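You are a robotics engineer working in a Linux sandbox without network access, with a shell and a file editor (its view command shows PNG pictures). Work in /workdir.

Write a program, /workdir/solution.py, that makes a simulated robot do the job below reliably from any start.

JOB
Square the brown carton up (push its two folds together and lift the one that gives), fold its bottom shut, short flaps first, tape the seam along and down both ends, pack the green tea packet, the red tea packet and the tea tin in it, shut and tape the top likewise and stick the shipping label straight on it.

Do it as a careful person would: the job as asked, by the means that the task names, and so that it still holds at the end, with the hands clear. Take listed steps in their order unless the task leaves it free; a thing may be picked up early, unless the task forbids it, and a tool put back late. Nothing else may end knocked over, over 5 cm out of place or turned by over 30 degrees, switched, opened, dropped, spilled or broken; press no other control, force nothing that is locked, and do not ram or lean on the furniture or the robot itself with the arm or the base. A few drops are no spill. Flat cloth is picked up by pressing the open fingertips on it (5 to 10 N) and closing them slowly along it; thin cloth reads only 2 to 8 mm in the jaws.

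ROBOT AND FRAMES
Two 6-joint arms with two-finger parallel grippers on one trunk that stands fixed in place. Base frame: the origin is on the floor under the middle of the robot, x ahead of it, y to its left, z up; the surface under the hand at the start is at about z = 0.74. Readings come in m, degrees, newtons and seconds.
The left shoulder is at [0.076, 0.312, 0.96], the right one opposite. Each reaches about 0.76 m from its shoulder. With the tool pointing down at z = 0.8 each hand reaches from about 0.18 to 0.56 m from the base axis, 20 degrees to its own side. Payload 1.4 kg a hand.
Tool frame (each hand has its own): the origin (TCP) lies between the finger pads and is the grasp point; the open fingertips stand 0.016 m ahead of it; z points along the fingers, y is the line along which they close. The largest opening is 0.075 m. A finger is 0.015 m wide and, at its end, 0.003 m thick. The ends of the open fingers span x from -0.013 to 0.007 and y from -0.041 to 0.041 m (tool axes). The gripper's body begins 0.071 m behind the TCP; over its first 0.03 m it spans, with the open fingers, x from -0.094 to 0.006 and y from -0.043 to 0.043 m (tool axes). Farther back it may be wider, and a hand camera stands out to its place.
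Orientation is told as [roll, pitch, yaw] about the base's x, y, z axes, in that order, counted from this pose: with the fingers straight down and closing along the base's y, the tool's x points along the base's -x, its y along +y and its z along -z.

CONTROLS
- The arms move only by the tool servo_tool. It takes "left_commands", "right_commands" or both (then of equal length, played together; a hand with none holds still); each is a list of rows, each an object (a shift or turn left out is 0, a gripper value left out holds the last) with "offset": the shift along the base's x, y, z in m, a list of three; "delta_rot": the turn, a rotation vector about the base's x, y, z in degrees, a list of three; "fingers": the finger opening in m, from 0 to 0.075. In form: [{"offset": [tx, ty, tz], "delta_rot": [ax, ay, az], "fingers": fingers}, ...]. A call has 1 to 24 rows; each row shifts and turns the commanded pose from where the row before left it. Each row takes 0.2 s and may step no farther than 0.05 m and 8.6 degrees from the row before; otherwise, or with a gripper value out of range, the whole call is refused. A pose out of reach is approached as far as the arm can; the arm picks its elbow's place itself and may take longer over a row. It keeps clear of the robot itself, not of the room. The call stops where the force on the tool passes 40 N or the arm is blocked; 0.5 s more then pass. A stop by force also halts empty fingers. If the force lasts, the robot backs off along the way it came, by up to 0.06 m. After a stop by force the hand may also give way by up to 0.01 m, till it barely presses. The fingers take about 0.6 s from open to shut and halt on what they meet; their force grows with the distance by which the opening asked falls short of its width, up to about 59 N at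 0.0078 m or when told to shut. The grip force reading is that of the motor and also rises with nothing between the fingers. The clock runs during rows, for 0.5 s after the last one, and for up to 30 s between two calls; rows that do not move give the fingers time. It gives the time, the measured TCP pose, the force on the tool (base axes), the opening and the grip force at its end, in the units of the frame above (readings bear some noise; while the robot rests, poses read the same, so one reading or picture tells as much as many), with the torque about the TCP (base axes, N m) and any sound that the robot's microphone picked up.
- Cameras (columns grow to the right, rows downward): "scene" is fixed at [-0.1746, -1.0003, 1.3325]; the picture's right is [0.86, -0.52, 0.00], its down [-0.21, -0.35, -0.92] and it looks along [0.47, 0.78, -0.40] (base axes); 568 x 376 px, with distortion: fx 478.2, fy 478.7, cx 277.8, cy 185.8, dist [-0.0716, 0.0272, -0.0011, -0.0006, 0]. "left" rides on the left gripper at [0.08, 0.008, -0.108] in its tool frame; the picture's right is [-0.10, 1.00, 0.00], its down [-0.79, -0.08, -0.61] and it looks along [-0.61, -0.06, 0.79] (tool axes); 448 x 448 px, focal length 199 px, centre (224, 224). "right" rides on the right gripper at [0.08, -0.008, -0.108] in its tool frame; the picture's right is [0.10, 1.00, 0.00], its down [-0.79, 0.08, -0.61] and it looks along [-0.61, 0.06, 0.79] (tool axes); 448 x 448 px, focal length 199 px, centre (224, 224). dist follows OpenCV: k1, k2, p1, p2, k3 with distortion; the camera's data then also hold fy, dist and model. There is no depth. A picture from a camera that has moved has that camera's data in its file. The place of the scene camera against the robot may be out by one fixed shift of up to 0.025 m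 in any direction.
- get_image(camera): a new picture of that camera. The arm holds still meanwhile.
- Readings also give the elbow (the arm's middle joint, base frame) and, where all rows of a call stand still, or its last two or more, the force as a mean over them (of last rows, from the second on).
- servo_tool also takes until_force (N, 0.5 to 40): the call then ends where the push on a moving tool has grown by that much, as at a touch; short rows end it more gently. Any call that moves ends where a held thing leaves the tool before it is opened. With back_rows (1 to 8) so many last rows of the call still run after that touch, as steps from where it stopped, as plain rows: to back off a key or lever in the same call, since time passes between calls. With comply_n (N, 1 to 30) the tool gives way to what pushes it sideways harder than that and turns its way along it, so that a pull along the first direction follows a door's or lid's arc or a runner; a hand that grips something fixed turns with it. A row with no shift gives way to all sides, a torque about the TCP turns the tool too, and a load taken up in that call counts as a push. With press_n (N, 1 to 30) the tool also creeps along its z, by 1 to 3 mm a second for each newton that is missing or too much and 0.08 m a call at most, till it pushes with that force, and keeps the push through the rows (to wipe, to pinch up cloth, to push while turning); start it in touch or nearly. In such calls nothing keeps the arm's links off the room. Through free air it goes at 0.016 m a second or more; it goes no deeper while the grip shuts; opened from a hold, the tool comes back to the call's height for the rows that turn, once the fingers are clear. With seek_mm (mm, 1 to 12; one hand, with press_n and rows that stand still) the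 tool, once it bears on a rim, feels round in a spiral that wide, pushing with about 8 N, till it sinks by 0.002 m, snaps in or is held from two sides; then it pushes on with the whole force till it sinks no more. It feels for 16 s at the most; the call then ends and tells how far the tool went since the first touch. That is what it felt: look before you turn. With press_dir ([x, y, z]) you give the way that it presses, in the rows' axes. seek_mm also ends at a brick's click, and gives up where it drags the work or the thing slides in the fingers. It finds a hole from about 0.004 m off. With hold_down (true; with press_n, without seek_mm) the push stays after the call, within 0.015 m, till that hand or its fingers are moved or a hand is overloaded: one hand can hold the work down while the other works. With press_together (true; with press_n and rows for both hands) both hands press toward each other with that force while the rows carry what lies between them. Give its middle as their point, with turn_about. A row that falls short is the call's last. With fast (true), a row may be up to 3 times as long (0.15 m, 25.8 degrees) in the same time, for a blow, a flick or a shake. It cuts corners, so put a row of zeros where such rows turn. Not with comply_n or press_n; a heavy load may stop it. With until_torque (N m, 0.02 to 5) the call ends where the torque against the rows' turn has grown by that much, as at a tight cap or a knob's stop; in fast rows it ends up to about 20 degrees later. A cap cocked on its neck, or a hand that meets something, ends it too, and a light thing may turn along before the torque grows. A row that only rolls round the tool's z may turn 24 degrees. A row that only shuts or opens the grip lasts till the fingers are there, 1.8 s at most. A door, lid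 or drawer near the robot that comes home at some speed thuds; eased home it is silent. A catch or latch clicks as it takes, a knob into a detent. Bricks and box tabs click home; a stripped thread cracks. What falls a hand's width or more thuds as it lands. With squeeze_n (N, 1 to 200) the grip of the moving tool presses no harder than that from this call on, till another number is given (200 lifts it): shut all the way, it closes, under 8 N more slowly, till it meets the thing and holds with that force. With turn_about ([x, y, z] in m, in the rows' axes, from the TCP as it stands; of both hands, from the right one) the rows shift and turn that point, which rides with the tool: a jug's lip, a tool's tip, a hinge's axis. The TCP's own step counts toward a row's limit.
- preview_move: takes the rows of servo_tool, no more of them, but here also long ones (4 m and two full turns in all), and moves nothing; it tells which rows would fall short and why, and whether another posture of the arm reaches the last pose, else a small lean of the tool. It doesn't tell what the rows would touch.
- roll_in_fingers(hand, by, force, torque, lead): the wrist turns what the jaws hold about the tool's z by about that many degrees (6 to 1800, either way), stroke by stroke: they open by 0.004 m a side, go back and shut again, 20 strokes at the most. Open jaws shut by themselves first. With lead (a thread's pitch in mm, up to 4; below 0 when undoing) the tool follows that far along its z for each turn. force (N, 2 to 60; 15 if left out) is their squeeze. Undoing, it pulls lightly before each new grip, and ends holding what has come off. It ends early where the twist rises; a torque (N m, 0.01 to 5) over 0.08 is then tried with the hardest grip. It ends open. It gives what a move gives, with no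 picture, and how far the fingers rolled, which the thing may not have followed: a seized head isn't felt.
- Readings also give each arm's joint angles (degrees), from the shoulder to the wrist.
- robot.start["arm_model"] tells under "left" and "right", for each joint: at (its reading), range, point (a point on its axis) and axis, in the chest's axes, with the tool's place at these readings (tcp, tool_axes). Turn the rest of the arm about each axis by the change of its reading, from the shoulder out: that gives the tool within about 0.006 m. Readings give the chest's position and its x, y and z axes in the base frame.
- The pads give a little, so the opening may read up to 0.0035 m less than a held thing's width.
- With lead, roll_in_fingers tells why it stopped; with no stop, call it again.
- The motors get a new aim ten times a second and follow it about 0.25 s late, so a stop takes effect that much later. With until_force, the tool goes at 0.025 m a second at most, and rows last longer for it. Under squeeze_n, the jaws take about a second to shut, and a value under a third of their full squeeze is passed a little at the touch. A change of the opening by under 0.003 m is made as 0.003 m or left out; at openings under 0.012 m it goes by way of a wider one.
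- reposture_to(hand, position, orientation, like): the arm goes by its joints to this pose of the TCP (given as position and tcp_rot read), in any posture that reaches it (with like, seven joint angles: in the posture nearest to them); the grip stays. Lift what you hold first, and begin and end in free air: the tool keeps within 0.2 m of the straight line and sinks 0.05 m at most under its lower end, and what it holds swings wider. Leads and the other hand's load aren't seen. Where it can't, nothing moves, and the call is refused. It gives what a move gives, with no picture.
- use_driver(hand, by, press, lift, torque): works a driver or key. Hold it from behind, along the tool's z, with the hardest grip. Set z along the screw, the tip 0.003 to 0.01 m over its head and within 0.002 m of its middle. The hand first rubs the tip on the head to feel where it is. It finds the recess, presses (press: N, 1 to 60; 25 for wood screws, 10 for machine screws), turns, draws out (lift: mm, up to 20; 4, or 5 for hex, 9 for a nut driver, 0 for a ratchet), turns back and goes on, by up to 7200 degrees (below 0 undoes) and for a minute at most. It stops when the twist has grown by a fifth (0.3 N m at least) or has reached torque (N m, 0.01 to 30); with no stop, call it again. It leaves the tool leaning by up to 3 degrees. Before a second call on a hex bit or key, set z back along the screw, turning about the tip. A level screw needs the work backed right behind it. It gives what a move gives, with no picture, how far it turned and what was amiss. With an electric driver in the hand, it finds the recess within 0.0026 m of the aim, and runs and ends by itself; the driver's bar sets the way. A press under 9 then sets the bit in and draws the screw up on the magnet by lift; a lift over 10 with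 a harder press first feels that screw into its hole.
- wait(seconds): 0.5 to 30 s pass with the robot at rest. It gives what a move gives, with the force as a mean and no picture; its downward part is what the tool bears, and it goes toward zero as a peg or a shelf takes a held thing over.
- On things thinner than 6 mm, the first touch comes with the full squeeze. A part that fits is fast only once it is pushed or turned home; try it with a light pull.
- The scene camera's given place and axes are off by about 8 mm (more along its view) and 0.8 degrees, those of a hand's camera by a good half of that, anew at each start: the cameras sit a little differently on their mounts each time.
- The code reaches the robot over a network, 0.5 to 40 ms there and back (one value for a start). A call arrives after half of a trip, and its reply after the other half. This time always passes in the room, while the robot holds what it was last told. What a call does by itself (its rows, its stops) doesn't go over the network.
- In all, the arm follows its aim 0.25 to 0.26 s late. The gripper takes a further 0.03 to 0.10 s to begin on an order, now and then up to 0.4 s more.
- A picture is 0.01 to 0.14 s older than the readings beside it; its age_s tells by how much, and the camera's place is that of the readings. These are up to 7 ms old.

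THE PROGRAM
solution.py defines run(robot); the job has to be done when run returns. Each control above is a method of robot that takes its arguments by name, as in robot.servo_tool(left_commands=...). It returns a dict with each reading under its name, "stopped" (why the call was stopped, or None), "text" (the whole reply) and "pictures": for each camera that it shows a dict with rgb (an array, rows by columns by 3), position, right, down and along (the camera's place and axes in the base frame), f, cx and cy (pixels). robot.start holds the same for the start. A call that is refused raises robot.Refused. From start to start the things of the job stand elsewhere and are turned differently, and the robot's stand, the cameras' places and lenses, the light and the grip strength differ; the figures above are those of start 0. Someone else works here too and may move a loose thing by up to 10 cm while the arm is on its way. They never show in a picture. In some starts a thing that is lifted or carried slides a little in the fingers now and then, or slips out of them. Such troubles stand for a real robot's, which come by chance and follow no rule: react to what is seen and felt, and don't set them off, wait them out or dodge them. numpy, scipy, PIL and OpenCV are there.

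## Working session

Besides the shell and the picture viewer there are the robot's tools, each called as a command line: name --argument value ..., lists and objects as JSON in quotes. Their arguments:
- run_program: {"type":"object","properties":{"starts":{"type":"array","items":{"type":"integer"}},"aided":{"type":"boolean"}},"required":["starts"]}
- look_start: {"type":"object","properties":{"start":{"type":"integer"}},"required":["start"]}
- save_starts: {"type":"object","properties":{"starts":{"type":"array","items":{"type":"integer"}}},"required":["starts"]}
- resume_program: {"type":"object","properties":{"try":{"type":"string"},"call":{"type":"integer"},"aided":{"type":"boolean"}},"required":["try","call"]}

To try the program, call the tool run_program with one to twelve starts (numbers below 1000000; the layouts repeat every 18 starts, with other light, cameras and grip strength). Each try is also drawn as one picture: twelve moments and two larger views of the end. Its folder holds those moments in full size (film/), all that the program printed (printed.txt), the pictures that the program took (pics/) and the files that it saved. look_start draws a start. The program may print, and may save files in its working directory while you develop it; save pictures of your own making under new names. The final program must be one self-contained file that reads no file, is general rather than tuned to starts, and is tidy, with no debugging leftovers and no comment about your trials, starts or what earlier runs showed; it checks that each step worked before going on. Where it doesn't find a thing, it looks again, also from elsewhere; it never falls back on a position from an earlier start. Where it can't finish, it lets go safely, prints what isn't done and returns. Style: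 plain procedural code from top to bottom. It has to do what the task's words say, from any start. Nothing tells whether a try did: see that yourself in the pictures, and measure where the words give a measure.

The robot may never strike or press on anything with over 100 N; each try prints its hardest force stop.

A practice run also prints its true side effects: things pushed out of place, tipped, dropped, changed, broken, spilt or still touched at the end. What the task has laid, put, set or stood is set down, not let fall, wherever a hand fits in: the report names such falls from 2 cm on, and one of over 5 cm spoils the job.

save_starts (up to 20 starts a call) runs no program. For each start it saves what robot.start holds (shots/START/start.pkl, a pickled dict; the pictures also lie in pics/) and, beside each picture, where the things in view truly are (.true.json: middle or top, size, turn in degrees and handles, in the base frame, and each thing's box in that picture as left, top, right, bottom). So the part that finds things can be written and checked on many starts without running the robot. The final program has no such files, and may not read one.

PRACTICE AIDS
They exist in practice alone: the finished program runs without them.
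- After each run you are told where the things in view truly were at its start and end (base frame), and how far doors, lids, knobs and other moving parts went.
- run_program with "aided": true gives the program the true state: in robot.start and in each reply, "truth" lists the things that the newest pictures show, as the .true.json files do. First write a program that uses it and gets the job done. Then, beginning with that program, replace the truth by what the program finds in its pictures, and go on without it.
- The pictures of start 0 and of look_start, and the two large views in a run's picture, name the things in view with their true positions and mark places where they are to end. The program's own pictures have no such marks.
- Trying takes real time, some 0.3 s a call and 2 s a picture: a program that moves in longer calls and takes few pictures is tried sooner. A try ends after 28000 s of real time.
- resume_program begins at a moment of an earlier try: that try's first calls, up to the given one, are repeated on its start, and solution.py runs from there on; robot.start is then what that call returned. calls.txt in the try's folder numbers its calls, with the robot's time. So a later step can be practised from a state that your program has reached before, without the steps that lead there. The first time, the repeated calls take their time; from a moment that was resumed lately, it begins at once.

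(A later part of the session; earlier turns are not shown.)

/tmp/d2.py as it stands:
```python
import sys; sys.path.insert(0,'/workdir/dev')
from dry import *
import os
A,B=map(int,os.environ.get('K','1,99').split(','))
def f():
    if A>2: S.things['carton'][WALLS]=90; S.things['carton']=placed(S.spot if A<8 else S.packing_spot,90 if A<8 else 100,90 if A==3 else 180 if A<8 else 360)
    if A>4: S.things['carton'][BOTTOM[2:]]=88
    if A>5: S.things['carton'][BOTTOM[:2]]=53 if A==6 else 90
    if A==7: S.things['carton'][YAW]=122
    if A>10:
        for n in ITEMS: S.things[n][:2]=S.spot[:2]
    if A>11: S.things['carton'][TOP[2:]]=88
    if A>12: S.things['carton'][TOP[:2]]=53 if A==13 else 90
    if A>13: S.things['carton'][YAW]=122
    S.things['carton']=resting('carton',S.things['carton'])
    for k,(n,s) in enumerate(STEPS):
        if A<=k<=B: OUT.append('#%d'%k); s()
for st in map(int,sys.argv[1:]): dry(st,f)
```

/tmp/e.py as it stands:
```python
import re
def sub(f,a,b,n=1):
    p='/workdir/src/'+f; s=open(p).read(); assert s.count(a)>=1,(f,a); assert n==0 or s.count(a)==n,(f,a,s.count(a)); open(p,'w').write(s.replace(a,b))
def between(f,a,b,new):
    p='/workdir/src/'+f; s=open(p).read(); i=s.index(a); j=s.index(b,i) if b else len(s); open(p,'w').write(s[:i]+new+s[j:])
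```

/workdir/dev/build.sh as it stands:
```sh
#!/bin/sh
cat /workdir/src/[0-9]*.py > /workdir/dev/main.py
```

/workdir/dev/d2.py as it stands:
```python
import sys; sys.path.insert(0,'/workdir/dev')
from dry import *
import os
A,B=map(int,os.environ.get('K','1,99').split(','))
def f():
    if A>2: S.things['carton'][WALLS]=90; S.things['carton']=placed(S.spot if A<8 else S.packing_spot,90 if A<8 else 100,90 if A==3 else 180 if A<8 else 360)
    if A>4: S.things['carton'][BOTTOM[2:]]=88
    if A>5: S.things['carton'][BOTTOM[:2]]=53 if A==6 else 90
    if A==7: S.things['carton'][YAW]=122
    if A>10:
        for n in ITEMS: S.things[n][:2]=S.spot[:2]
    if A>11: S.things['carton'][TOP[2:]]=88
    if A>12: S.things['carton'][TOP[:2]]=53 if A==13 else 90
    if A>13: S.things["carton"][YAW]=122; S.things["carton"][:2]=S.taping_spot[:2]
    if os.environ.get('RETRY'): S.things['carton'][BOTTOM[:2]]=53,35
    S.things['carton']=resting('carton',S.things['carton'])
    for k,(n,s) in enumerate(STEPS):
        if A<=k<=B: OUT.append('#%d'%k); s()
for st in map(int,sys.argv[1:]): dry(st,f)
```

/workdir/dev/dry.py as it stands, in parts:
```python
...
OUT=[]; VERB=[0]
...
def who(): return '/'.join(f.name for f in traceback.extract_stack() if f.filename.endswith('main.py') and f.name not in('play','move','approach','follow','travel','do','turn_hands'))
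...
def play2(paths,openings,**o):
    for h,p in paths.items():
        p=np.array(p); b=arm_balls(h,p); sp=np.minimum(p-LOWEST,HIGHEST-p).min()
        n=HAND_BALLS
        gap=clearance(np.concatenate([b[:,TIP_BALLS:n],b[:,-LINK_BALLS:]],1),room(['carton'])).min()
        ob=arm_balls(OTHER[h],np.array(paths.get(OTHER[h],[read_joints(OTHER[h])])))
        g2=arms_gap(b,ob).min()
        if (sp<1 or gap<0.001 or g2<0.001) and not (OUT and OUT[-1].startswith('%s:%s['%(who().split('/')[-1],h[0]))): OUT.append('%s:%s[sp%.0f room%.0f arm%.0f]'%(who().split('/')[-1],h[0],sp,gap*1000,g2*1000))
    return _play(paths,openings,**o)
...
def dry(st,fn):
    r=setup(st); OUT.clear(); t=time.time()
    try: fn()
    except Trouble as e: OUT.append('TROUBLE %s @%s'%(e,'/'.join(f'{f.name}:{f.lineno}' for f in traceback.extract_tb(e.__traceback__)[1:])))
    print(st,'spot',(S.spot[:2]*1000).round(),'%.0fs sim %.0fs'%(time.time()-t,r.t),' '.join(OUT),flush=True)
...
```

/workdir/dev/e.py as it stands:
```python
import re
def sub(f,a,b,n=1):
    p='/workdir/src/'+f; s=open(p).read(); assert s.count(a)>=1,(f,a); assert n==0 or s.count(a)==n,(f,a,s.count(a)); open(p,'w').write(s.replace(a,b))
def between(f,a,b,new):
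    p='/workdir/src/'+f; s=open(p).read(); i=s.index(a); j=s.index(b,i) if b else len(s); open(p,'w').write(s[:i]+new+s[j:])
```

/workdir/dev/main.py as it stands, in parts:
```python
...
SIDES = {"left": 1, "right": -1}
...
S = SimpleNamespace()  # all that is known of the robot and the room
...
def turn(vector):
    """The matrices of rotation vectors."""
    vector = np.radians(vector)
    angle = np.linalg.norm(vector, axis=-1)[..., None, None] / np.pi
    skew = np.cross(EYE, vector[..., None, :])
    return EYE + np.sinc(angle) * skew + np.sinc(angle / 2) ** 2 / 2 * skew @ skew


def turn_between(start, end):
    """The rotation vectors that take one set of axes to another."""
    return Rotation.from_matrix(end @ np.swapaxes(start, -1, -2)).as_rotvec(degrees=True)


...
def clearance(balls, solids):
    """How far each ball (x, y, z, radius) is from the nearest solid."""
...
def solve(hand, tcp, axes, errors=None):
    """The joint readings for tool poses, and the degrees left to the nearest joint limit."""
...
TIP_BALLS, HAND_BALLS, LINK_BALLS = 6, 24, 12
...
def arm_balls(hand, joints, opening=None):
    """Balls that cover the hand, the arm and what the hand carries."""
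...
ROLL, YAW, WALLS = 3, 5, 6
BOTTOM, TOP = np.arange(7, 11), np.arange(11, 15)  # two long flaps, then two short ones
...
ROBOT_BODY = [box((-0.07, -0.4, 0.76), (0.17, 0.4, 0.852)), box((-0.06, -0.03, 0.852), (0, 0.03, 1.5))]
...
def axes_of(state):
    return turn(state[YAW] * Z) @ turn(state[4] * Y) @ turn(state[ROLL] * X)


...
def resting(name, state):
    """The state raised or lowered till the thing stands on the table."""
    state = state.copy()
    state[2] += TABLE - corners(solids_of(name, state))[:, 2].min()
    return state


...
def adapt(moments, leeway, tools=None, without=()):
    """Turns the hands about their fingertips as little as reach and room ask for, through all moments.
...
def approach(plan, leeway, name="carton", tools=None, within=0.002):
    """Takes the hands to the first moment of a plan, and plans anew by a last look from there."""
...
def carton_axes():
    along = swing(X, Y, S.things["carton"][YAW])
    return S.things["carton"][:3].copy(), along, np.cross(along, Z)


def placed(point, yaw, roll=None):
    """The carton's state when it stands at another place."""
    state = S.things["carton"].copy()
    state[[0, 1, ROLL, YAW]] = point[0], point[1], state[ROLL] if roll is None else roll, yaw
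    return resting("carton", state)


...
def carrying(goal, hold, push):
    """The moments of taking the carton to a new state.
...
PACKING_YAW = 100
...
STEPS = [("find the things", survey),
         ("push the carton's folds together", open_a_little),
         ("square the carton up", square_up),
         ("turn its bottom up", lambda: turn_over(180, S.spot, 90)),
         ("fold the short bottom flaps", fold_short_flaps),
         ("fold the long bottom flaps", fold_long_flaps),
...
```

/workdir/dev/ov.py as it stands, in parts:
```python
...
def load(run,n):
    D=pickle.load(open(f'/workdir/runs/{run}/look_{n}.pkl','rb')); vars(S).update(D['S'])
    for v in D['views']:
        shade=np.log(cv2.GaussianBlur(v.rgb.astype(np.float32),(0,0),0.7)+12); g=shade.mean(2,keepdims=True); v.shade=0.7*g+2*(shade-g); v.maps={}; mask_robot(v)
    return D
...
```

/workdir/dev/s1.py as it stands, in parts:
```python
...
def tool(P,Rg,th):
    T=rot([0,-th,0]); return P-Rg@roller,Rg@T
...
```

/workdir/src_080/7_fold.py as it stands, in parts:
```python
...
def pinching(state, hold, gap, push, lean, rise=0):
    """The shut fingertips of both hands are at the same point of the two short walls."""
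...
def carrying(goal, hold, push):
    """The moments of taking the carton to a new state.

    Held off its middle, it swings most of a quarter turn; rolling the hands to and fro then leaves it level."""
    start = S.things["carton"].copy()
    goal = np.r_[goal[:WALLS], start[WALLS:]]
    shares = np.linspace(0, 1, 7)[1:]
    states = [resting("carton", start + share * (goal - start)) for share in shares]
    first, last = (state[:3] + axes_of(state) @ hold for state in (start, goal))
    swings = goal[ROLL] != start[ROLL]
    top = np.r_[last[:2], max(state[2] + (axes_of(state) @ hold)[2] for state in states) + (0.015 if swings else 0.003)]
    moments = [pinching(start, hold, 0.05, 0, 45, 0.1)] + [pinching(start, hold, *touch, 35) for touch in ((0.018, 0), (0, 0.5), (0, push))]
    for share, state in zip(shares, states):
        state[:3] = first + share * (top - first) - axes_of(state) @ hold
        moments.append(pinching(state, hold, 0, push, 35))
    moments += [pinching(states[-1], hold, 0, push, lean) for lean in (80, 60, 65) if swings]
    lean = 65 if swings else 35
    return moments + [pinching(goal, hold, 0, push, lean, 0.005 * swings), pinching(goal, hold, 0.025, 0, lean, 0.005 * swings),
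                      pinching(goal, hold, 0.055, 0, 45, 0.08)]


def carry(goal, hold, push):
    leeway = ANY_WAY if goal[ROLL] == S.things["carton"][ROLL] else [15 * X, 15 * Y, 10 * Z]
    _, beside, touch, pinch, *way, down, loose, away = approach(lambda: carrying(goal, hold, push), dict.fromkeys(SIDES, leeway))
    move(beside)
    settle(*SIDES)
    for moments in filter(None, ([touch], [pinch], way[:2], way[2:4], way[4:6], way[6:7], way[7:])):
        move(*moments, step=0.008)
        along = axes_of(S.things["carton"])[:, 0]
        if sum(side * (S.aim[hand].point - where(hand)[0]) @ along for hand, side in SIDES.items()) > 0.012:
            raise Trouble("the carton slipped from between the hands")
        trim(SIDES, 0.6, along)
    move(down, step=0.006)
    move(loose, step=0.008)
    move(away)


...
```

```bash
cd /workdir; cat src/1_base.py src/2_things.py
```

```text
"""Sets a flat carton up, tapes its bottom, packs the tea, tapes its top and labels it.

Lengths are in m, angles in degrees, forces in N, places in the base frame. The things are
found by fitting their edges to the pictures, and the same fit calibrates the arms and the
cameras. The carton's own axes are `along` (its length, to the left), `across` (its width,
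away from the robot) and up.
"""
import re
from collections import namedtuple
from functools import lru_cache
from types import SimpleNamespace

import cv2
import numpy as np
from scipy.ndimage import binary_fill_holes
from scipy.spatial.transform import Rotation

X, Y, Z = EYE = np.eye(3)
TABLE = 0.74
SIDES = {"left": 1, "right": -1}
OTHER = {"left": "right", "right": "left"}
OPEN = 0.075

S = SimpleNamespace()  # all that is known of the robot and the room

Solid = namedtuple("Solid", "centre axes half colour round", defaults=(None, False))
Aim = namedtuple("Aim", "point axes force opening", defaults=(0 * Z, None))


class Trouble(Exception):
    """A step did not work."""


# ---------------------------------------------------------------- geometry

def unit(vector):
    return vector / np.linalg.norm(vector, axis=-1, keepdims=True)


def turn(vector):
    """The matrices of rotation vectors."""
    vector = np.radians(vector)
    angle = np.linalg.norm(vector, axis=-1)[..., None, None] / np.pi
    skew = np.cross(EYE, vector[..., None, :])
    return EYE + np.sinc(angle) * skew + np.sinc(angle / 2) ** 2 / 2 * skew @ skew


def turn_between(start, end):
    """The rotation vectors that take one set of axes to another."""
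    return Rotation.from_matrix(end @ np.swapaxes(start, -1, -2)).as_rotvec(degrees=True)


def apply(axes, vector):
    return (axes @ np.asarray(vector)[..., None])[..., 0]


def swing(first, second, angle):
    """The direction that lies `angle` from `first`, toward `second`."""
    return np.cos(np.radians(angle)) * first + np.sin(np.radians(angle)) * second


def heading(vector):
    return np.degrees(np.arctan2(vector[..., 1], vector[..., 0]))


def wrap(angle, period=360):
    return (angle + period / 2) % period - period / 2


def pointing(tilt, toward, roll):
    """Tool axes whose fingers lean from straight down toward a heading."""
    return turn(np.multiply.outer(toward, Z)) @ turn(np.multiply.outer(180 - tilt, Y)) @ turn(np.multiply.outer(roll, Z))


def leaning(along, sideways, ahead, twist):
    """Tool axes that point down and close along a direction, then lean toward it, lean ahead and twist."""
    return turn((heading(along) - 90 + twist) * Z) @ turn((180 - ahead) * Y) @ turn(-sideways * X)


def box(low, high, colour=None):
    low, high = np.array(low, float), np.array(high, float)
    return Solid((low + high) / 2, EYE, tuple((high - low) / 2), colour)


def corners(solids):
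    signs = np.array([(x, y, z) for x in (-1, 1) for y in (-1, 1) for z in (-1, 1)])
    return np.vstack([s.centre + (signs * s.half) @ s.axes.T for s in solids])


def clearance(balls, solids):
    """How far each ball (x, y, z, radius) is from the nearest solid."""
    least = np.full(balls.shape[:-1], 1.0)
    for s in solids:
        beyond = np.abs((balls[..., :3] - s.centre) @ s.axes) - s.half
        if s.round:
            beyond[..., 0] = np.linalg.norm(beyond[..., :2] + s.half[0], axis=-1) - s.half[0]
            beyond[..., 1] = -1
        least = np.minimum(least, np.linalg.norm(np.maximum(beyond, 0), axis=-1) + np.minimum(beyond.max(-1), 0))
    return least - balls[..., 3]


def ball_gap(first, second):
    apart = np.linalg.norm(first[..., :, None, :3] - second[..., None, :, :3], axis=-1)
    return (apart - first[..., :, None, 3] - second[..., None, :, 3]).min((-1, -2), initial=1)


# ---------------------------------------------------------------- the arms

FEET = {"left": np.array([0.06, 0.3, 0.96]), "right": np.array([0.06, -0.3, 0.96])}
SHOULDER, UPPER_ARM, FOREARM, WRIST, HAND, CRANK, ELBOW_BEND = 0.02, 0.264, 0.2523, 0.074, 0.1663, 0.044, 13.77
FOREARM_OFFSET = 0.06  # how far the forearm passes by the elbow
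LOWEST = np.array([-148, -88, 25, -88, 2, -118])
HIGHEST = np.array([173, 118, 175, 88, 178, 118])
STIFFNESS = np.array([300, 330, 200, 20, 13, 9])  # N m per radian
FRICTION_LAG = np.array([0.05, 0.15, 0.15, 0.6, 0.7, 0.7])
FINGERTIP = np.array([-0.002, 0, 0.016])

# The calibration holds for each arm the errors of its joints (6), of its foot's place (3) and
# lean (2) and of its camera's place (3) and turn (3); then those of the scene camera (3 + 3).
SLOTS = {"left": slice(0, 17), "right": slice(17, 34), "scene": slice(34, 40)}
ARM_DOUBT = [1, 1.2, 1.2, 2.5, 2.5, 2.5] + [0.004] * 3 + [0.4] * 2 + [0.006] * 3 + [0.3] * 3
CALIBRATION_DOUBT = np.array(ARM_DOUBT * 2 + [0.012] * 3 + [0.6] * 3)
NOMINAL = np.zeros(17)


def arm(hand, joints, errors=None):
    """The shoulder, elbow, forearm end and wrist, the TCP and the tool axes at joint readings."""
    errors = S.calibration[SLOTS[hand]] if errors is None else errors
    yaw, lift, elbow, pitch, side, roll = np.moveaxis(joints + errors[:6], -1, 0)[..., None]
    lean = turn([errors[9], errors[10], 0])
    out, left, up = swing(X, Y, yaw) @ lean.T, swing(Y, -X, yaw) @ lean.T, lean[:, 2]
    pitch = lift + elbow + pitch
    points = [FEET[hand] + errors[6:9] + SHOULDER * out]
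    for length, angle in ((UPPER_ARM, lift), (FOREARM, lift + elbow - ELBOW_BEND), (WRIST, pitch)):
        points.append(points[-1] + length * swing(up, out, angle))
    x, y, z = swing(out, -up, pitch), swing(swing(up, out, pitch), left, side), swing(-left, swing(up, out, pitch), side)
    x, y = swing(x, y, roll), swing(y, -x, roll)
    return points, points[-1] + HAND * z + CRANK * x, np.stack([x, y, z], -1)


def solve(hand, tcp, axes, errors=None):
    """The joint readings for tool poses, and the degrees left to the nearest joint limit."""
    errors = S.calibration[SLOTS[hand]] if errors is None else errors
    lean = turn([errors[9], errors[10], 0])
    x, z = axes[..., 0] @ lean, axes[..., 2] @ lean
    wrist = (tcp - FEET[hand] - errors[6:9]) @ lean - HAND * z - CRANK * x
    yaw = heading(wrist)
    out, left = swing(X, Y, yaw[..., None]), swing(Y, -X, yaw[..., None])
    pitch = np.arctan2((z * out).sum(-1), z[..., 2]) % (2 * np.pi)
    reach = (wrist * out).sum(-1) - SHOULDER - WRIST * np.sin(pitch)
    rise = wrist[..., 2] - WRIST * np.cos(pitch)
    stretch = (reach ** 2 + rise ** 2 - UPPER_ARM ** 2 - FOREARM ** 2) / (2 * UPPER_ARM * FOREARM)
    bend = np.arccos(np.clip(stretch, -1, 1))
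    lift = np.degrees(np.arctan2(reach, rise) - np.arctan2(FOREARM * np.sin(bend), UPPER_ARM + FOREARM * np.cos(bend)))
    elbow, pitch = np.degrees(bend) + ELBOW_BEND, np.degrees(pitch)
    unrolled = swing(out, -Z, pitch[..., None])
    roll = np.degrees(np.arctan2((np.cross(unrolled, x) * z).sum(-1), (unrolled * x).sum(-1)))
    side = np.degrees(np.arccos(np.clip(-(z * left).sum(-1), -1, 1)))
    joints = np.stack([yaw, lift, elbow, pitch - lift - elbow, side, roll], -1) - errors[:6]
    spare = np.minimum(joints - LOWEST, HIGHEST - joints).min(-1) - 100 * np.maximum(stretch - 1, 0)
    return joints, spare


def tool_at(hand, joints):
    """The working point and axes: those of the fingertips, or of what the hand carries."""
    _, tcp, axes = arm(hand, joints)
    point, frame = S.tool[hand]
    return tcp + axes @ point, axes @ frame


def joints_for(hand, points, axes):
    point, frame = S.tool[hand]
    return solve(hand, points - axes @ frame.T @ point, axes @ frame.T)


def reading(hand):
    axes = Rotation.from_euler("xyz", S.reply[hand + "_tcp_rot"], degrees=True).as_matrix() * [-1, 1, -1]
    return np.array(S.reply[hand + "_position"]), axes


def read_joints(hand):
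    return solve(hand, *reading(hand), NOMINAL)[0]


def where(hand):
    return tool_at(hand, read_joints(hand))


# An arm's balls: first the fingers' ends, then the rest of the hand with the wrist's motor, its load, and last the links.
TIP_BALLS, HAND_BALLS, LINK_BALLS = 6, 24, 12


def hand_balls(opening):
    finger = [(-0.002, 0.002, 0.010, 0.006), (-0.006, 0.003, -0.003, 0.010), (-0.013, 0.005, -0.022, 0.014),
              (-0.004, 0.009, -0.052, 0.015), (-0.035, 0.009, -0.055, 0.015)]
    balls = [(x, side * (opening / 2 + y), z, radius) for x, y, z, radius in finger for side in (-1, 1)]
    balls += [(x, y, -0.087, 0.02) for x in (-0.075, -0.044, -0.013) for y in (-0.025, 0.025)]
    balls += [(-0.044, 0, z, 0.035) for z in (-0.12, -0.155, -0.19)]
    balls += [(0.015, 0, -0.115, 0.012), (0.05, 0, -0.115, 0.012), (0.086, -0.009, -0.115, 0.019), (0.086, 0.009, -0.115, 0.019)]
    return np.array(balls)


def arm_balls(hand, joints, opening=None):
    """Balls that cover the hand, the arm and what the hand carries."""
    points, tcp, axes = arm(hand, joints)
    local = np.vstack([hand_balls(S.opening[hand] if opening is None else opening), [0, 0, 0, 0.035], S.load[hand]])
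    centres = [tcp[..., None, :] + local[:, :3] @ np.swapaxes(axes, -1, -2)]
    centres[0][..., HAND_BALLS - 1, :] = points[-1] - 0.066 * swing(axes[..., 0], -axes[..., 1], joints[..., 5:])
    radii = list(local[:, 3])
    points.insert(2, points[1] + FOREARM_OFFSET * swing(Z, swing(X, Y, joints[..., :1]), joints[..., 1:2] + joints[..., 2:3] - 90))
    for start, end, count, radius in zip(points, points[1:], (4, 1, 5, 2), (0.045, 0.045, 0.04, 0.04)):
        share = np.linspace(0, 1, count + 1)[1:, None]
        centres.append(start[..., None, :] + share * (end - start)[..., None, :])
        radii += [radius] * count
    centres = np.concatenate(centres, -2)
    return np.concatenate([centres, np.broadcast_to(radii, centres.shape[:-1])[..., None]], -1)


def arms_gap(first, second):
    """The gap between two arms' balls. The robot keeps a gripper's body and its load farther off the other arm."""
    gap = ball_gap(first, second)
    for balls, links in ((first, second[..., -LINK_BALLS:, :]), (second, first[..., -LINK_BALLS:, :])):
        body, load = balls[..., 14:16, :], balls[..., HAND_BALLS:-LINK_BALLS, :]
        gap = np.min([gap, ball_gap(body, links) - 0.075, ball_gap(body, links[..., 3:4, :]) - 0.11, ball_gap(load, links) - 0.045], 0)
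    return gap


# ---------------------------------------------------------------- the things

# A thing's state begins with its place and its roll, pitch and yaw. The carton's goes on with
# the angle between its walls and with the angles of its flaps (0 is open, 90 is shut).
ROLL, YAW, WALLS = 3, 5, 6
BOTTOM, TOP = np.arange(7, 11), np.arange(11, 15)  # two long flaps, then two short ones
LENGTH, WIDTH, LONG_HINGE, SHORT_HINGE, FLAP, CARD = 0.21, 0.15, 0.0505, 0.047, 0.075, 0.0033
BOARD_TOP = TABLE + 0.008
GUN_HEIGHT = BOARD_TOP + 0.029
ITEMS = ("green tea packet", "red tea packet", "tea tin")
GRIPPED = {"green tea packet": 0.051, "red tea packet": 0.051, "tea tin": 0.049, "tape gun": 0.021, "label": 0,  # the fingers' gap
           "tipped green tea packet": 0.039, "tipped red tea packet": 0.039, "tipped tea tin": 0.04}


def disc(x, y, low, high, radius, colour):
    return Solid(np.array([x, y, (low + high) / 2]), EYE, (radius, radius, (high - low) / 2), colour, True)


SHAPES = {
    "green tea packet": [box((-0.0475, -0.026, 0), (0.0475, 0.026, 0.04), "green")],
    "red tea packet": [box((-0.0475, -0.026, 0), (0.0475, 0.026, 0.04), "red")],
    "tea tin": [disc(0, 0, 0, 0.041, 0.025, "yellow")],
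    "tipped green tea packet": [box((-0.0475, -0.02, 0), (0.0475, 0.02, 0.052), "green")],
    "tipped red tea packet": [box((-0.0475, -0.02, 0), (0.0475, 0.02, 0.052), "red")],
    "tipped tea tin": [Solid(0.025 * Z, turn(90 * X), (0.025, 0.025, 0.0205), "yellow", True)],
    "feeder": [box((-0.023, -0.059, 0), (0.084, 0.059, 0.0735), "black"), box((-0.057, -0.038, 0.0735), (0.057, 0.038, 0.0755), "white")],
    "label": [box((-0.057, -0.038, -0.0005), (0.057, 0.038, 0.0005), "white")],
    "tea board": [box((-0.165, -0.11, 0), (0.165, 0.11, 0.008), "card")],
    "gun board": [box((-0.165, -0.1, 0), (0.165, 0.1, 0.008), "card")],
    "tape gun": [box((-0.29, 0.0255, -0.019), (-0.166, 0.0465, 0.0155), "red"),  # the handle; the roller is the origin
                 disc(-0.1055, 0.0608, -0.022, 0.0245, 0.0536, "tape"),
                 disc(-0.1055, 0.0608, 0.021, 0.0259, 0.0368, "red"),
                 disc(0, 0, -0.024, 0.025, 0.012, None)],
}
ROBOT_BODY = [box((-0.07, -0.4, 0.76), (0.17, 0.4, 0.852)), box((-0.06, -0.03, 0.852), (0, 0.03, 1.5))]


def carton_plates(state):
    """Each wall followed by its bottom and top flap: front, back, left, right."""
    short, outward = swing(-X, Y, state[WALLS]), swing(Y, X, state[WALLS])
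    walls = [(-WIDTH / 2 * short, X, -Y, LENGTH, LONG_HINGE), (WIDTH / 2 * short, X, Y, LENGTH, LONG_HINGE),
             (LENGTH / 2 * X, short, outward, WIDTH, SHORT_HINGE), (-LENGTH / 2 * X, short, -outward, WIDTH, SHORT_HINGE)]
    plates = []
    for (middle, along, out, length, hinge), bottom, top in zip(walls, state[BOTTOM], state[TOP]):
        middle = middle + CARD / 2 * out
        plates.append(Solid(middle, np.array([along, out, Z]).T, (length / 2, CARD / 2, hinge), "card"))
        for up, angle in ((-Z, bottom), (Z, top)):
            reach = swing(up, -out, angle)
            plates.append(Solid(middle + hinge * up + FLAP / 2 * reach, np.array([along, swing(out, up, angle), reach]).T,
                                (length / 2 - 0.003, CARD / 2, FLAP / 2), "card"))
    return plates


def axes_of(state):
    return turn(state[YAW] * Z) @ turn(state[4] * Y) @ turn(state[ROLL] * X)


def state_of(point, axes):
    return np.r_[point, Rotation.from_matrix(axes).as_euler("xyz", degrees=True)]


def solids_of(name, state=None):
    state = S.things[name] if state is None else state
    axes = axes_of(state)
    shape = carton_plates(state) if name == "carton" else SHAPES[name]
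    return [s._replace(centre=state[:3] + axes @ s.centre, axes=axes @ s.axes) for s in shape]


def resting(name, state):
    """The state raised or lowered till the thing stands on the table."""
    state = state.copy()
    state[2] += TABLE - corners(solids_of(name, state))[:, 2].min()
    return state


def all_solids(without=()):
    return [s for name in S.things if name not in without for s in solids_of(name)]


@lru_cache(None)
def rim(half, is_round):
    """Points on the edges of a box or a disc, each with the edge's direction."""
    if is_round:
        angles = np.linspace(0, 360, int(half[0] * 700), endpoint=False)[:, None]
        return np.vstack([np.hstack([half[0] * swing(X, Y, angles) + up * half[2] * Z, swing(Y, -X, angles)]) for up in (-1, 1)])
    rows = []
    for axis in range(3):
        count = int(half[axis] / 0.005)
        for first, second in ((-1, -1), (-1, 1), (1, -1), (1, 1)):
            rows += [np.r_[np.roll([(2 * k + 1) / count - 1, first, second], axis) * half, EYE[axis]] for k in range(count)]
    return np.array(rows)


def outline(solids):
    rims = [rim(s.half, s.round) for s in solids]
    return (np.vstack([s.centre + r[:, :3] @ s.axes.T for s, r in zip(solids, rims)]),
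            np.vstack([r[:, 3:] @ s.axes.T for s, r in zip(solids, rims)]))


def hidden(eye, points, solids):
    """Which points lie behind or in one of the solids."""
    covered = np.zeros(len(points), bool)
    for s in solids:
        start, ray, half = (eye - s.centre) @ s.axes, (points - eye) @ s.axes + 1e-12, np.array(s.half) - 0.0004
        first, second = (-half - start) / ray, (half - start) / ray
        enter, leave = np.minimum(first, second), np.maximum(first, second)
        if s.round:
            square = (ray[:, :2] ** 2).sum(1)
            nearest = -ray[:, :2] @ start[:2] / square
            chord = np.sqrt(np.maximum(nearest ** 2 - (start[:2] @ start[:2] - half[0] ** 2) / square, 0))
            enter[:, 0], leave[:, 0] = nearest - chord, nearest + chord
        covered |= enter.max(1) < np.minimum(leave.min(1), 1)
    return covered
```

```bash
cd /workdir; sed -n 440,472p runs/081_start140/log.txt | cut -c1-220; cat dev/ov.py | head -40; cat dev/all.sh; cat dev/f.sh; nproc
```

```text
[389] pic right
[389 644s] ##   look carton 0.5 slr 0.42 (442 -234 865) r180 p0 y122.4 w88.5 [90 90 90 90|0 0 0 0] TRUE (441 -233 866) r180 p-0 y121.6 w88.4 [90 90 90 90|1 nan -0 0] cpu1
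[389 644s] ##   taped 1.00
[389 644s] ##   taped 1.00
[389 644s] ##   taped 1.00
[390 646s]  (441 -233 866) r180 p-0 y121.6 w88.4 [90 90 90 90|1 nan -0 0]
[390 646s] ## === step 7 turn the carton upright
[391 647s] <lambda>/turn_over/look/wait (441 -233 866) r180 p-0 y121.6 w88.4 [90 90 90 90|1 nan -0 0]
[392] pic scene
[393] pic left
[394] pic right
[394 647s] ##   look carton 0.4 slr 0.48 (441 -235 865) r180 p0 y122.5 w88.4 [90 90 90 90|0 0 0 0] TRUE (441 -233 866) r180 p-0 y121.6 w88.4 [90 90 90 90|1 nan -0 0] cpu2
[395 657s] _over/carry/approach/travel/follow l e=[ 0  0 -2]/0 F=[0 0 2] g0 (441 -233 866) r180 p-0 y121.6 w88.4 [90 90 90 90|1 1 -0 nan]
[396 662s] _over/carry/approach/travel/follow r e=[-76  47  56]/82 F=[-3  2  0] g0 (441 -233 866) r180 p-0 y121.6 w88.4 [90 90 90 90|1 nan -0 0]
[397 666s] _over/carry/approach/travel/follow r e=[ 4 -3  1]/1 F=[-6  3 -2] g0 (441 -233 866) r180 p-0 y121.6 w88.4 [90 90 90 90|nan nan -0 0]
[398 667s] turn_over/carry/approach/look/wait (441 -233 866) r180 p-0 y121.6 w88.4 [90 90 90 90|nan nan -0 0]
[399] pic scene
[400] pic left
[401] pic right
[401 667s] ##   look carton 0.7 slr 0.43 (443 -232 865) r180 p0 y122.5 w88.6 [90 90 90 90|0 0 0 0] TRUE (441 -233 866) r180 p0 y121.6 w88.4 [90 90 90 90|1 nan -0 0] cpu1
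[402 669s] ##   SHORT left hand : row 1 (row 1: the arm would meet the robot's body; short by 0.004 m and 0.0 degrees)
[402 669s] <lambda>/turn_over/carry/move l e=[-17  22  80]/8 F=[0 0 2] g0 r e=[ 11 -26  78]/9 F=[ 4 -4 -1] g0 (441 -233 866) r180 p0 y121.6 w88.4 [90 90 90 90|1 nan -0 0]
[403 670s] ##   SHORT left hand : row 1 (row 1: the arm would meet the robot's body; short by 0.023 m and 2.0 degrees)
[403 670s] <lambda>/turn_over/carry/move l e=[-16  20  82]/8 F=[-1  0  2] g0 r e=[  7 -19  57]/7 F=[ 4 -4  0] g0 (441 -233 866) r180 p0 y121.6 w88.4 [90 90 90 90|1 nan -0 0]
[404 670s] ##   SHORT left hand : row 1 (row 1: the arm would meet the robot's body; short by 0.044 m and 4.0 degrees)
[404 670s] <lambda>/turn_over/carry/move l e=[-16  20  82]/8 F=[1 0 2] g0 r e=[  4 -13  38]/5 F=[ 4 -2 -2] g0 (441 -233 866) r180 p0 y121.6 w88.4 [90 90 90 90|1 nan -0 0]
[405 671s] ##   SHORT left hand : row 1 (row 1: the arm would meet the robot's body; short by 0.033 m and 3.0 degrees)
[405 671s] <lambda>/turn_over/carry/move l e=[-16  20  82]/8 F=[1 0 2] g0 r e=[  4 -11  29]/3 F=[ 4 -2 -1] g0 (441 -233 866) r180 p0 y121.6 w88.4 [90 90 90 90|1 nan -0 0]
[406 672s] ##   SHORT left hand : row 1 (row 1: the arm would meet the robot's body; short by 0.035 m and 3.0 degrees)
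[406 672s] <lambda>/turn_over/carry/move l e=[-16  20  82]/8 F=[0 0 1] g0 r e=[ 4 -9 24]/3 F=[ 4 -4 -1] g0 (441 -233 866) r180 p0 y121.6 w88.4 [90 90 90 90|1 nan -0 0]
[406 672s] ## PRINT Could not turn the carton upright: the arm was stopped: a row fell short.
[407 674s] back_off l e=[-2  3 50]/0 F=[ 1 -1 -1] g0 r e=[ 1 -2 52]/0 F=[ 1  1 -2] g0 (441 -233 866) r180 p0 y121.6 w88.4 [90 90 90 90|1 nan -0 0]
[408 675s] <lambda>/turn_over/look/wait (441 -233 866) r180 p0 y121.6 w88.4 [90 90 90 90|1 nan -0 0]
"""ov.py run:look[,run:look..] [refit]: overlay of the fitted things on the pictures of looks"""
import pickle,sys,cv2,numpy as np
sys.path.insert(0,'/workdir/dev')
from main import *
import spy
def load(run,n):
    D=pickle.load(open(f'/workdir/runs/{run}/look_{n}.pkl','rb')); vars(S).update(D['S'])
    for v in D['views']:
        shade=np.log(cv2.GaussianBlur(v.rgb.astype(np.float32),(0,0),0.7)+12); g=shade.mean(2,keepdims=True); v.shade=0.7*g+2*(shade-g); v.maps={}; mask_robot(v)
    return D
def draw(v,sc=1.25):
    im=cv2.resize(v.rgb[:,:,::-1],None,fx=sc,fy=sc,interpolation=cv2.INTER_CUBIC); sol=all_solids()
    for name in S.things:
        p=outline(solids_of(name))[0]
        for x,y in (project(v,p[in_sight(v,p,sol)])+0.5)*sc: cv2.circle(im,(int(x),int(y)),1,(255,0,0) if name=='carton' else (255,0,255),-1)
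    return im
def sheet(ims,cols=3,size=(520,340)):
    ims=[cv2.resize(i,size,interpolation=cv2.INTER_AREA) for i in ims]
    while len(ims)%cols: ims.append(ims[0]*0)
    cv2.imwrite('/workdir/pics/a.png',np.vstack([np.hstack(ims[k:k+cols]) for k in range(0,len(ims),cols)]))
if __name__=='__main__':
    ims=[]
    for a in sys.argv[1].split(','):
        D=load(*a.split(':')); r=measure(D['views'],*D['a']); print(a,r,spy.fmt(S.things[D['a'][0]]),'TRUE',spy.fmt(spy.true_carton(D['truth'])))
        ims+=[draw(v) for v in D['views'][:3]]
    sheet(ims)
#!/bin/sh
sh /workdir/dev/build.sh; (python $1 0 1 2 3 4 5 6 7 16 > /tmp/o1 2>&1 &  python $1 8 9 10 11 12 13 14 15 17 > /tmp/o2 2>&1; wait); cat /tmp/o1 /tmp/o2 | cut -c1-${2:-260}
sed 's/#[0-9]* \(#\)/\1/g; s/#[0-9]* \(#\)/\1/g;s/#[0-9]* \(#\)/\1/g; s/#[0-9]* \(#\)/\1/g; s/ [0-9]*s sim [0-9]*s//; s/ #[0-9]*$//'
2
```

```bash
cd /workdir; grep -h "SHORT" runs/080_*/log.txt runs/081_*/log.txt | wc -l; for f in runs/080_* runs/081_*; do echo $f; grep "SHORT" $f/log.txt | cut -c1-150 | awk '{print $1,$2,$5,$12,$13,$14,$15,$16,$17,$18,$19,$20,$21,$22}' | head -4; done 2>/dev/null | head -90
```

```text
23
runs/080_start108
runs/080_start109
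runs/080_start110
runs/080_start112
runs/080_start114
runs/080_start117
runs/080_start119
runs/080_start120
runs/080_start122
runs/080_start123
runs/080_start124
runs/080_start125
runs/081_start112
runs/081_start126
runs/081_start127
runs/081_start129
runs/081_start130
runs/081_start131
runs/081_start132
runs/081_start133
[764 1206s] left the arm would meet the robot's body; short by 0.005 m
[771 1218s] left the arm would meet the robot's body; short by 0.004 m
[772 1219s] left the arm would meet the robot's body; short by 0.013 m
[773 1220s] left the arm would meet the robot's body; short by 0.024 m
runs/081_start134
runs/081_start136
runs/081_start139
runs/081_start140
[402 669s] left the arm would meet the robot's body; short by 0.004 m
[403 670s] left the arm would meet the robot's body; short by 0.023 m
[404 670s] left the arm would meet the robot's body; short by 0.044 m
[405 671s] left the arm would meet the robot's body; short by 0.033 mgrep: runs/080_*/log.txt: No such file or directory
```

```bash
cd /workdir; cat > dev/p140.py <<'E'
import sys; sys.path.insert(0,'/workdir/dev')
from ov import *
load('081_start140',401)
state=S.things['carton']; across=carton_axes()[2]
print(S.spot,S.taping_spot,S.packing_spot,S.near,S.left_end,S.right_end)
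hold=(-0.05*across-0.011*Z)@axes_of(state)
mo=carrying(placed(S.packing_spot,PACKING_YAW,270),hold,5)
def gaps(mo,tools):
    for a,b in zip(mo,mo[1:]):
        o=[]
        for sh in (0,0.25,0.5,0.75):
            h='left'; p=a[h].point+sh*(b[h].point-a[h].point); ax=turn(sh*turn_between(a[h].axes,b[h].axes))@a[h].axes
            pt,f=tools[h]; ax=ax@f.T; j,sp=solve(h,p-ax@pt,ax); bl=arm_balls(h,j,0)
            g=clearance(bl[:HAND_BALLS],ROBOT_BODY[:1]); o.append('%.0f(b%d sp%.0f)'%(g.min()*1000,g.argmin(),sp))
        print((a['left'].point*1000).round(),o)
gaps(mo,S.tool)
E
python dev/p140.py
```

```text
[ 0.4377 -0.1628  0.    ] [ 0.4377 -0.235   0.    ] [ 0.4377 -0.2678  0.    ] 0.36265173179376836 -0.017787281237648847 -0.4400069072629267
[ 312. -131.  954.] ['18(b22 sp14)', '-10(b22 sp13)', '-6(b21 sp12)', '1(b21 sp12)']
[ 330. -158.  854.] ['8(b21 sp11)', '9(b17 sp12)', '9(b17 sp12)', '9(b17 sp12)']
[ 339. -173.  854.] ['9(b17 sp12)', '9(b17 sp12)', '9(b17 sp12)', '9(b17 sp12)']
[ 339. -173.  854.] ['9(b17 sp12)', '12(b17 sp14)', '15(b18 sp15)', '18(b18 sp16)']
[ 350. -171.  867.] ['22(b18 sp18)', '25(b18 sp18)', '28(b18 sp18)', '31(b18 sp18)']
[ 361. -169.  880.] ['34(b18 sp18)', '37(b18 sp18)', '41(b18 sp18)', '44(b18 sp18)']
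[ 372. -167.  893.] ['47(b18 sp18)', '51(b18 sp18)', '54(b18 sp18)', '58(b21 sp18)']
[ 384. -166.  905.] ['61(b21 sp19)', '64(b21 sp19)', '67(b21 sp19)', '71(b21 sp19)']
[ 396. -165.  918.] ['74(b21 sp20)', '77(b21 sp20)', '81(b21 sp21)', '84(b21 sp21)']
[ 408. -165.  930.] ['88(b21 sp21)', '76(b21 sp41)', '79(b21 sp57)', '91(b22 sp64)']
[ 408. -165.  930.] ['111(b22 sp59)', '101(b22 sp62)', '93(b22 sp65)', '86(b22 sp61)']
[ 408. -165.  930.] ['81(b22 sp58)', '82(b22 sp59)', '83(b22 sp60)', '85(b22 sp60)']
[ 408. -165.  930.] ['86(b22 sp61)', '79(b22 sp61)', '73(b22 sp61)', '68(b21 sp61)']
[ 408. -165.  876.] ['65(b21 sp59)', '64(b21 sp59)', '63(b21 sp58)', '62(b21 sp57)']
[ 404. -140.  876.] ['61(b21 sp56)', '62(b21 sp52)', '65(b21 sp47)', '69(b21 sp43)']
```

```bash
cd /workdir; python - <<'E'
import sys; sys.path.insert(0,'/workdir/dev')
from e import *
s=open('dev/dry.py').read()
s=s.replace("        if (sp<1 or gap<0.001 or g2<0.001) and not","        g3=clearance(b[:,:-LINK_BALLS],ROBOT_BODY[:1]).min()\n        if g3<0.003: OUT.append('PLINTH %s:%s %.0f'%(who().split('/')[-1],h[0],g3*1000))\n        if (sp<1 or gap<0.001 or g2<0.001) and not")
open('dev/dry.py','w').write(s)
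s=open('dev/d2.py').read()
s=s.replace("if A==7: S.things['carton'][YAW]=122","if A==7: S.things['carton'][YAW]=122; S.things['carton'][:2]=S.taping_spot[:2]")
open('dev/d2.py','w').write(s)
E
time (K=7,7 sh dev/all.sh dev/d2.py 400 | sh dev/f.sh)
```

```text
0 spot [420. -96.]
1 spot [ 420. -197.] #7 carry:c4{}
2 spot [420. -93.]
3 spot [ 420. -186.] #7 carry:c3{}
4 spot [ 480. -297.] #7 carry:c11{9r:carton0(b7)}
5 spot [ 420. -103.]
6 spot [ 420. -246.]
7 spot [ 370. -141.] #7 carry:c3{}
16 spot [414. -97.]
8 spot [ 420. -103.]
9 spot [ 425. -229.] #7 carry:c6{}
10 spot [ 412. -166.]
11 spot [ 424. -148.]
12 spot [ 420. -195.]
13 spot [ 382. -191.]
14 spot [ 439. -161.]
15 spot [ 420. -143.]
17 spot [ 419. -111.]
real	0m56.739s
user	1m38.897s
sys	0m7.594s
```

```bash
cd /workdir; python - <<'E'
import sys; sys.path.insert(0,'/workdir/dev')
from e import *
sub('src/7_fold.py',"""    moments = [pinching(start, hold, 0.05, 0, 45, 0.1)] + [pinching(start, hold, *touch, 35) for touch in ((0.018, 0), (0, 0.5), (0, push))]
""","""    moments = [pinching(start, hold, 0.018 + 0.32 * rise, 0, 35 + 100 * rise, rise) for rise in (0.1, 0.07, 0.04, 0)]
    moments += [pinching(start, hold, 0, force, 35) for force in (0.5, push)]
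""")
sub('src/7_fold.py',"""    return moments + [pinching(goal, hold, 0, push, lean, 0.005 * swings), pinching(goal, hold, 0.025, 0, lean, 0.005 * swings),
                      pinching(goal, hold, 0.055, 0, 45, 0.08)]
""","""    moments += [pinching(goal, hold, 0, push, lean, 0.005 * swings), pinching(goal, hold, 0.025, 0, lean, 0.005 * swings)]
    return moments + [pinching(goal, hold, 0.04, 0, (lean + 45) / 2, 0.042), pinching(goal, hold, 0.055, 0, 45, 0.08)]
""")
sub('src/7_fold.py',"""    _, beside, touch, pinch, *way, down, loose, away = approach(lambda: carrying(goal, hold, push), dict.fromkeys(SIDES, leeway))
""","""    beside, touch, pinch, *way, down, loose, _, away = approach(lambda: carrying(goal, hold, push), dict.fromkeys(SIDES, leeway))[3:]
""")
E
sh dev/build.sh
cat >> dev/p140.py <<'E'
c,tools=adapt(mo,dict.fromkeys(SIDES,[15*X,15*Y,10*Z])); print(c); gaps(mo,tools)
for h in SIDES: print(h,turn_between(EYE,tools[h][1]),turn_between(EYE,S.tool[h][1]))
E
python dev/p140.py | tail -21
```

```text
[ 408. -165.  930.] ['86(b22 sp61)', '79(b22 sp61)', '73(b22 sp61)', '68(b21 sp61)']
[ 408. -165.  876.] ['65(b21 sp59)', '64(b21 sp59)', '63(b21 sp58)', '62(b21 sp57)']
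[ 404. -140.  876.] ['61(b21 sp56)', '62(b21 sp52)', '65(b21 sp47)', '69(b21 sp43)']
4.973927626647078
[ 312. -131.  954.] ['18(b22 sp14)', '-10(b22 sp13)', '-6(b21 sp12)', '1(b21 sp12)']
[ 330. -158.  854.] ['8(b21 sp11)', '9(b17 sp12)', '9(b17 sp12)', '9(b17 sp12)']
[ 339. -173.  854.] ['9(b17 sp12)', '9(b17 sp12)', '9(b17 sp12)', '9(b17 sp12)']
[ 339. -173.  854.] ['9(b17 sp12)', '12(b17 sp14)', '15(b18 sp15)', '18(b18 sp16)']
[ 350. -171.  867.] ['22(b18 sp18)', '25(b18 sp18)', '28(b18 sp18)', '31(b18 sp18)']
[ 361. -169.  880.] ['34(b18 sp18)', '37(b18 sp18)', '41(b18 sp18)', '44(b18 sp18)']
[ 372. -167.  893.] ['47(b18 sp18)', '51(b18 sp18)', '54(b18 sp18)', '58(b21 sp18)']
[ 384. -166.  905.] ['61(b21 sp19)', '64(b21 sp19)', '67(b21 sp19)', '71(b21 sp19)']
[ 396. -165.  918.] ['74(b21 sp20)', '77(b21 sp20)', '81(b21 sp21)', '84(b21 sp21)']
[ 408. -165.  930.] ['88(b21 sp21)', '76(b21 sp41)', '79(b21 sp57)', '91(b22 sp64)']
[ 408. -165.  930.] ['111(b22 sp59)', '101(b22 sp62)', '93(b22 sp65)', '86(b22 sp61)']
[ 408. -165.  930.] ['81(b22 sp58)', '82(b22 sp59)', '83(b22 sp60)', '85(b22 sp60)']
[ 408. -165.  930.] ['86(b22 sp61)', '79(b22 sp61)', '73(b22 sp61)', '68(b21 sp61)']
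[ 408. -165.  876.] ['65(b21 sp59)', '64(b21 sp59)', '63(b21 sp58)', '62(b21 sp57)']
[ 404. -140.  876.] ['61(b21 sp56)', '62(b21 sp52)', '65(b21 sp47)', '69(b21 sp43)']
left [-4.077  27.9928 -5.9971] [-4.077  27.9928 -5.9971]
right [-11.3163   4.231    1.9983] [-11.3163   4.231    1.9983]Traceback (most recent call last):
  File "<stdin>", line 3, in <module>
  File "/workdir/dev/e.py", line 3, in sub
    p='/workdir/src/'+f; s=open(p).read(); assert s.count(a)>=1,(f,a); assert n==0 or s.count(a)==n,(f,a,s.count(a)); open(p,'w').write(s.replace(a,b))
                           ~~~~^^^
FileNotFoundError: [Errno 2] No such file or directory: '/workdir/src/src/7_fold.py'
```

```bash
cd /workdir; python - <<'E'
import sys; sys.path.insert(0,'/workdir/dev')
from e import *
sub('7_fold.py',"""    moments = [pinching(start, hold, 0.05, 0, 45, 0.1)] + [pinching(start, hold, *touch, 35) for touch in ((0.018, 0), (0, 0.5), (0, push))]
""","""    moments = [pinching(start, hold, 0.018 + 0.32 * rise, 0, 35 + 100 * rise, rise) for rise in (0.1, 0.07, 0.04, 0)]
    moments += [pinching(start, hold, 0, force, 35) for force in (0.5, push)]
""")
sub('7_fold.py',"""    return moments + [pinching(goal, hold, 0, push, lean, 0.005 * swings), pinching(goal, hold, 0.025, 0, lean, 0.005 * swings),
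                      pinching(goal, hold, 0.055, 0, 45, 0.08)]
""","""    moments += [pinching(goal, hold, 0, push, lean, 0.005 * swings), pinching(goal, hold, 0.025, 0, lean, 0.005 * swings)]
    return moments + [pinching(goal, hold, 0.04, 0, (lean + 45) / 2, 0.042), pinching(goal, hold, 0.055, 0, 45, 0.08)]
""")
sub('7_fold.py',"""    _, beside, touch, pinch, *way, down, loose, away = approach(lambda: carrying(goal, hold, push), dict.fromkeys(SIDES, leeway))
""","""    beside, touch, pinch, *way, down, loose, _, away = approach(lambda: carrying(goal, hold, push), dict.fromkeys(SIDES, leeway))[3:]
""")
E
sh dev/build.sh
python dev/p140.py | tail -21
```

```text
4.975430193027537
[ 312. -131.  954.] ['113(b22 sp65)', '104(b22 sp65)', '96(b22 sp64)', '87(b22 sp64)']
[ 318. -139.  924.] ['79(b22 sp64)', '70(b22 sp63)', '62(b22 sp63)', '54(b22 sp63)']
[ 323. -147.  894.] ['45(b22 sp63)', '35(b22 sp63)', '24(b22 sp63)', '14(b22 sp63)']
[ 330. -158.  854.] ['6(b22 sp63)', '8(b22 sp64)', '10(b22 sp66)', '12(b22 sp67)']
[ 339. -173.  854.] ['14(b22 sp68)', '14(b22 sp68)', '14(b22 sp68)', '14(b22 sp68)']
[ 339. -173.  854.] ['14(b22 sp68)', '19(b22 sp68)', '24(b22 sp69)', '29(b21 sp69)']
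[ 350. -171.  867.] ['33(b21 sp69)', '38(b21 sp70)', '43(b21 sp70)', '48(b21 sp70)']
[ 361. -169.  880.] ['53(b21 sp71)', '58(b21 sp71)', '64(b21 sp72)', '69(b21 sp73)']
[ 372. -167.  893.] ['74(b21 sp73)', '79(b21 sp74)', '84(b21 sp75)', '90(b21 sp74)']
[ 384. -166.  905.] ['95(b21 sp73)', '101(b21 sp72)', '106(b21 sp71)', '111(b21 sp70)']
[ 396. -165.  918.] ['117(b21 sp69)', '122(b21 sp68)', '128(b21 sp66)', '134(b21 sp65)']
[ 408. -165.  930.] ['139(b21 sp64)', '156(b21 sp56)', '172(b22 sp48)', '188(b22 sp40)']
[ 408. -165.  930.] ['204(b22 sp32)', '197(b22 sp35)', '190(b22 sp39)', '182(b22 sp43)']
[ 408. -165.  930.] ['175(b22 sp46)', '177(b22 sp46)', '179(b22 sp45)', '180(b22 sp44)']
[ 408. -165.  930.] ['182(b22 sp43)', '174(b22 sp45)', '166(b22 sp47)', '159(b22 sp48)']
[ 408. -165.  876.] ['152(b22 sp50)', '151(b22 sp52)', '150(b22 sp54)', '149(b22 sp55)']
[ 404. -140.  876.] ['148(b22 sp54)', '149(b22 sp56)', '150(b22 sp58)', '151(b22 sp59)']
[ 401. -125.  913.] ['152(b22 sp61)', '154(b22 sp62)', '157(b22 sp64)', '159(b22 sp66)']
left [-19.72   -19.587   -8.4128] [-4.077  27.9928 -5.9971]
right [-11.107    5.1703  -0.3685] [-11.3163   4.231    1.9983]
```

```bash
cd /workdir; cat > dev/d7.py <<'E'
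import sys; sys.path.insert(0,'/workdir/dev')
from dry import *
import dry as D
_th=M.turn_hands
def th(*a,**k):
    _th(*a,**k); OUT.append('L%s'%(turn_between(EYE,S.tool['left'][1]).round().astype(int)))
M.turn_hands=th
def f():
    S.things['carton'][WALLS]=90; S.things['carton']=placed(S.taping_spot,122,180); S.things['carton'][BOTTOM[2:]]=88;S.things['carton'][BOTTOM[:2]]=90
    S.things['carton']=resting('carton',S.things['carton']); STEPS[7][1]()
for st in map(int,sys.argv[1:]): dry(st,f)
E
sh dev/all.sh dev/d7.py 200 | sh dev/f.sh > /tmp/new; cp -r src /tmp/src_new; cp src_080/7_fold.py src/7_fold.py; sh dev/all.sh dev/d7.py 200 | sh dev/f.sh > /tmp/old; cp /tmp/src_new/7_fold.py src/7_fold.py; sh dev/build.sh; paste -d'\n' /tmp/old /tmp/new
```

```text
0 spot [420. -96.] L[  2 -14   2] L[0 0 0]

1 spot [ 420. -197.] L[ -3 -16   5] L[0 0 0]

2 spot [420. -93.] L[  5 -13   3] L[0 0 0]

3 spot [ 420. -186.] L[ -4 -16   1] L[ 1  1 -1]

4 spot [ 480. -297.] carry:c11{11r:carton1(b7)} L[-5  2 -5] L[1 2 0]

5 spot [ 420. -103.] L[  5 -14   0] L[0 0 0]

6 spot [ 420. -246.] L[ -4 -16   3] L[ 0 -6  0]

7 spot [ 370. -141.] L[  0 -15  -2] carry:c3{} L[ -7 -25   0]

16 spot [414. -97.] L[  5 -13  -1] L[0 0 0]

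8 spot [ 420. -103.] L[  2 -14   1] L[0 0 0]

9 spot [ 425. -229.] carry:c3{} L[ -4 -15  10] L[ 0 -6  0]

10 spot [ 412. -166.] L[ -3 -16   0] L[0 0 0]

11 spot [ 424. -148.] L[  1 -14   2] L[0 0 0]

12 spot [ 420. -195.] L[ -3 -16   7] L[ 0 -6  0]

13 spot [ 382. -191.] L[  4 -13   4] L[-16 -10  -6]

14 spot [ 439. -161.] L[ -6 -17   2] L[ 0 -6  0]

15 spot [ 420. -143.] L[  5 -14   3] L[0 0 0]

17 spot [ 419. -111.] L[  4 -13   0] L[0 0 0]bash: /tmp/old: Is a directory
paste: /tmp/old: Is a directory
```

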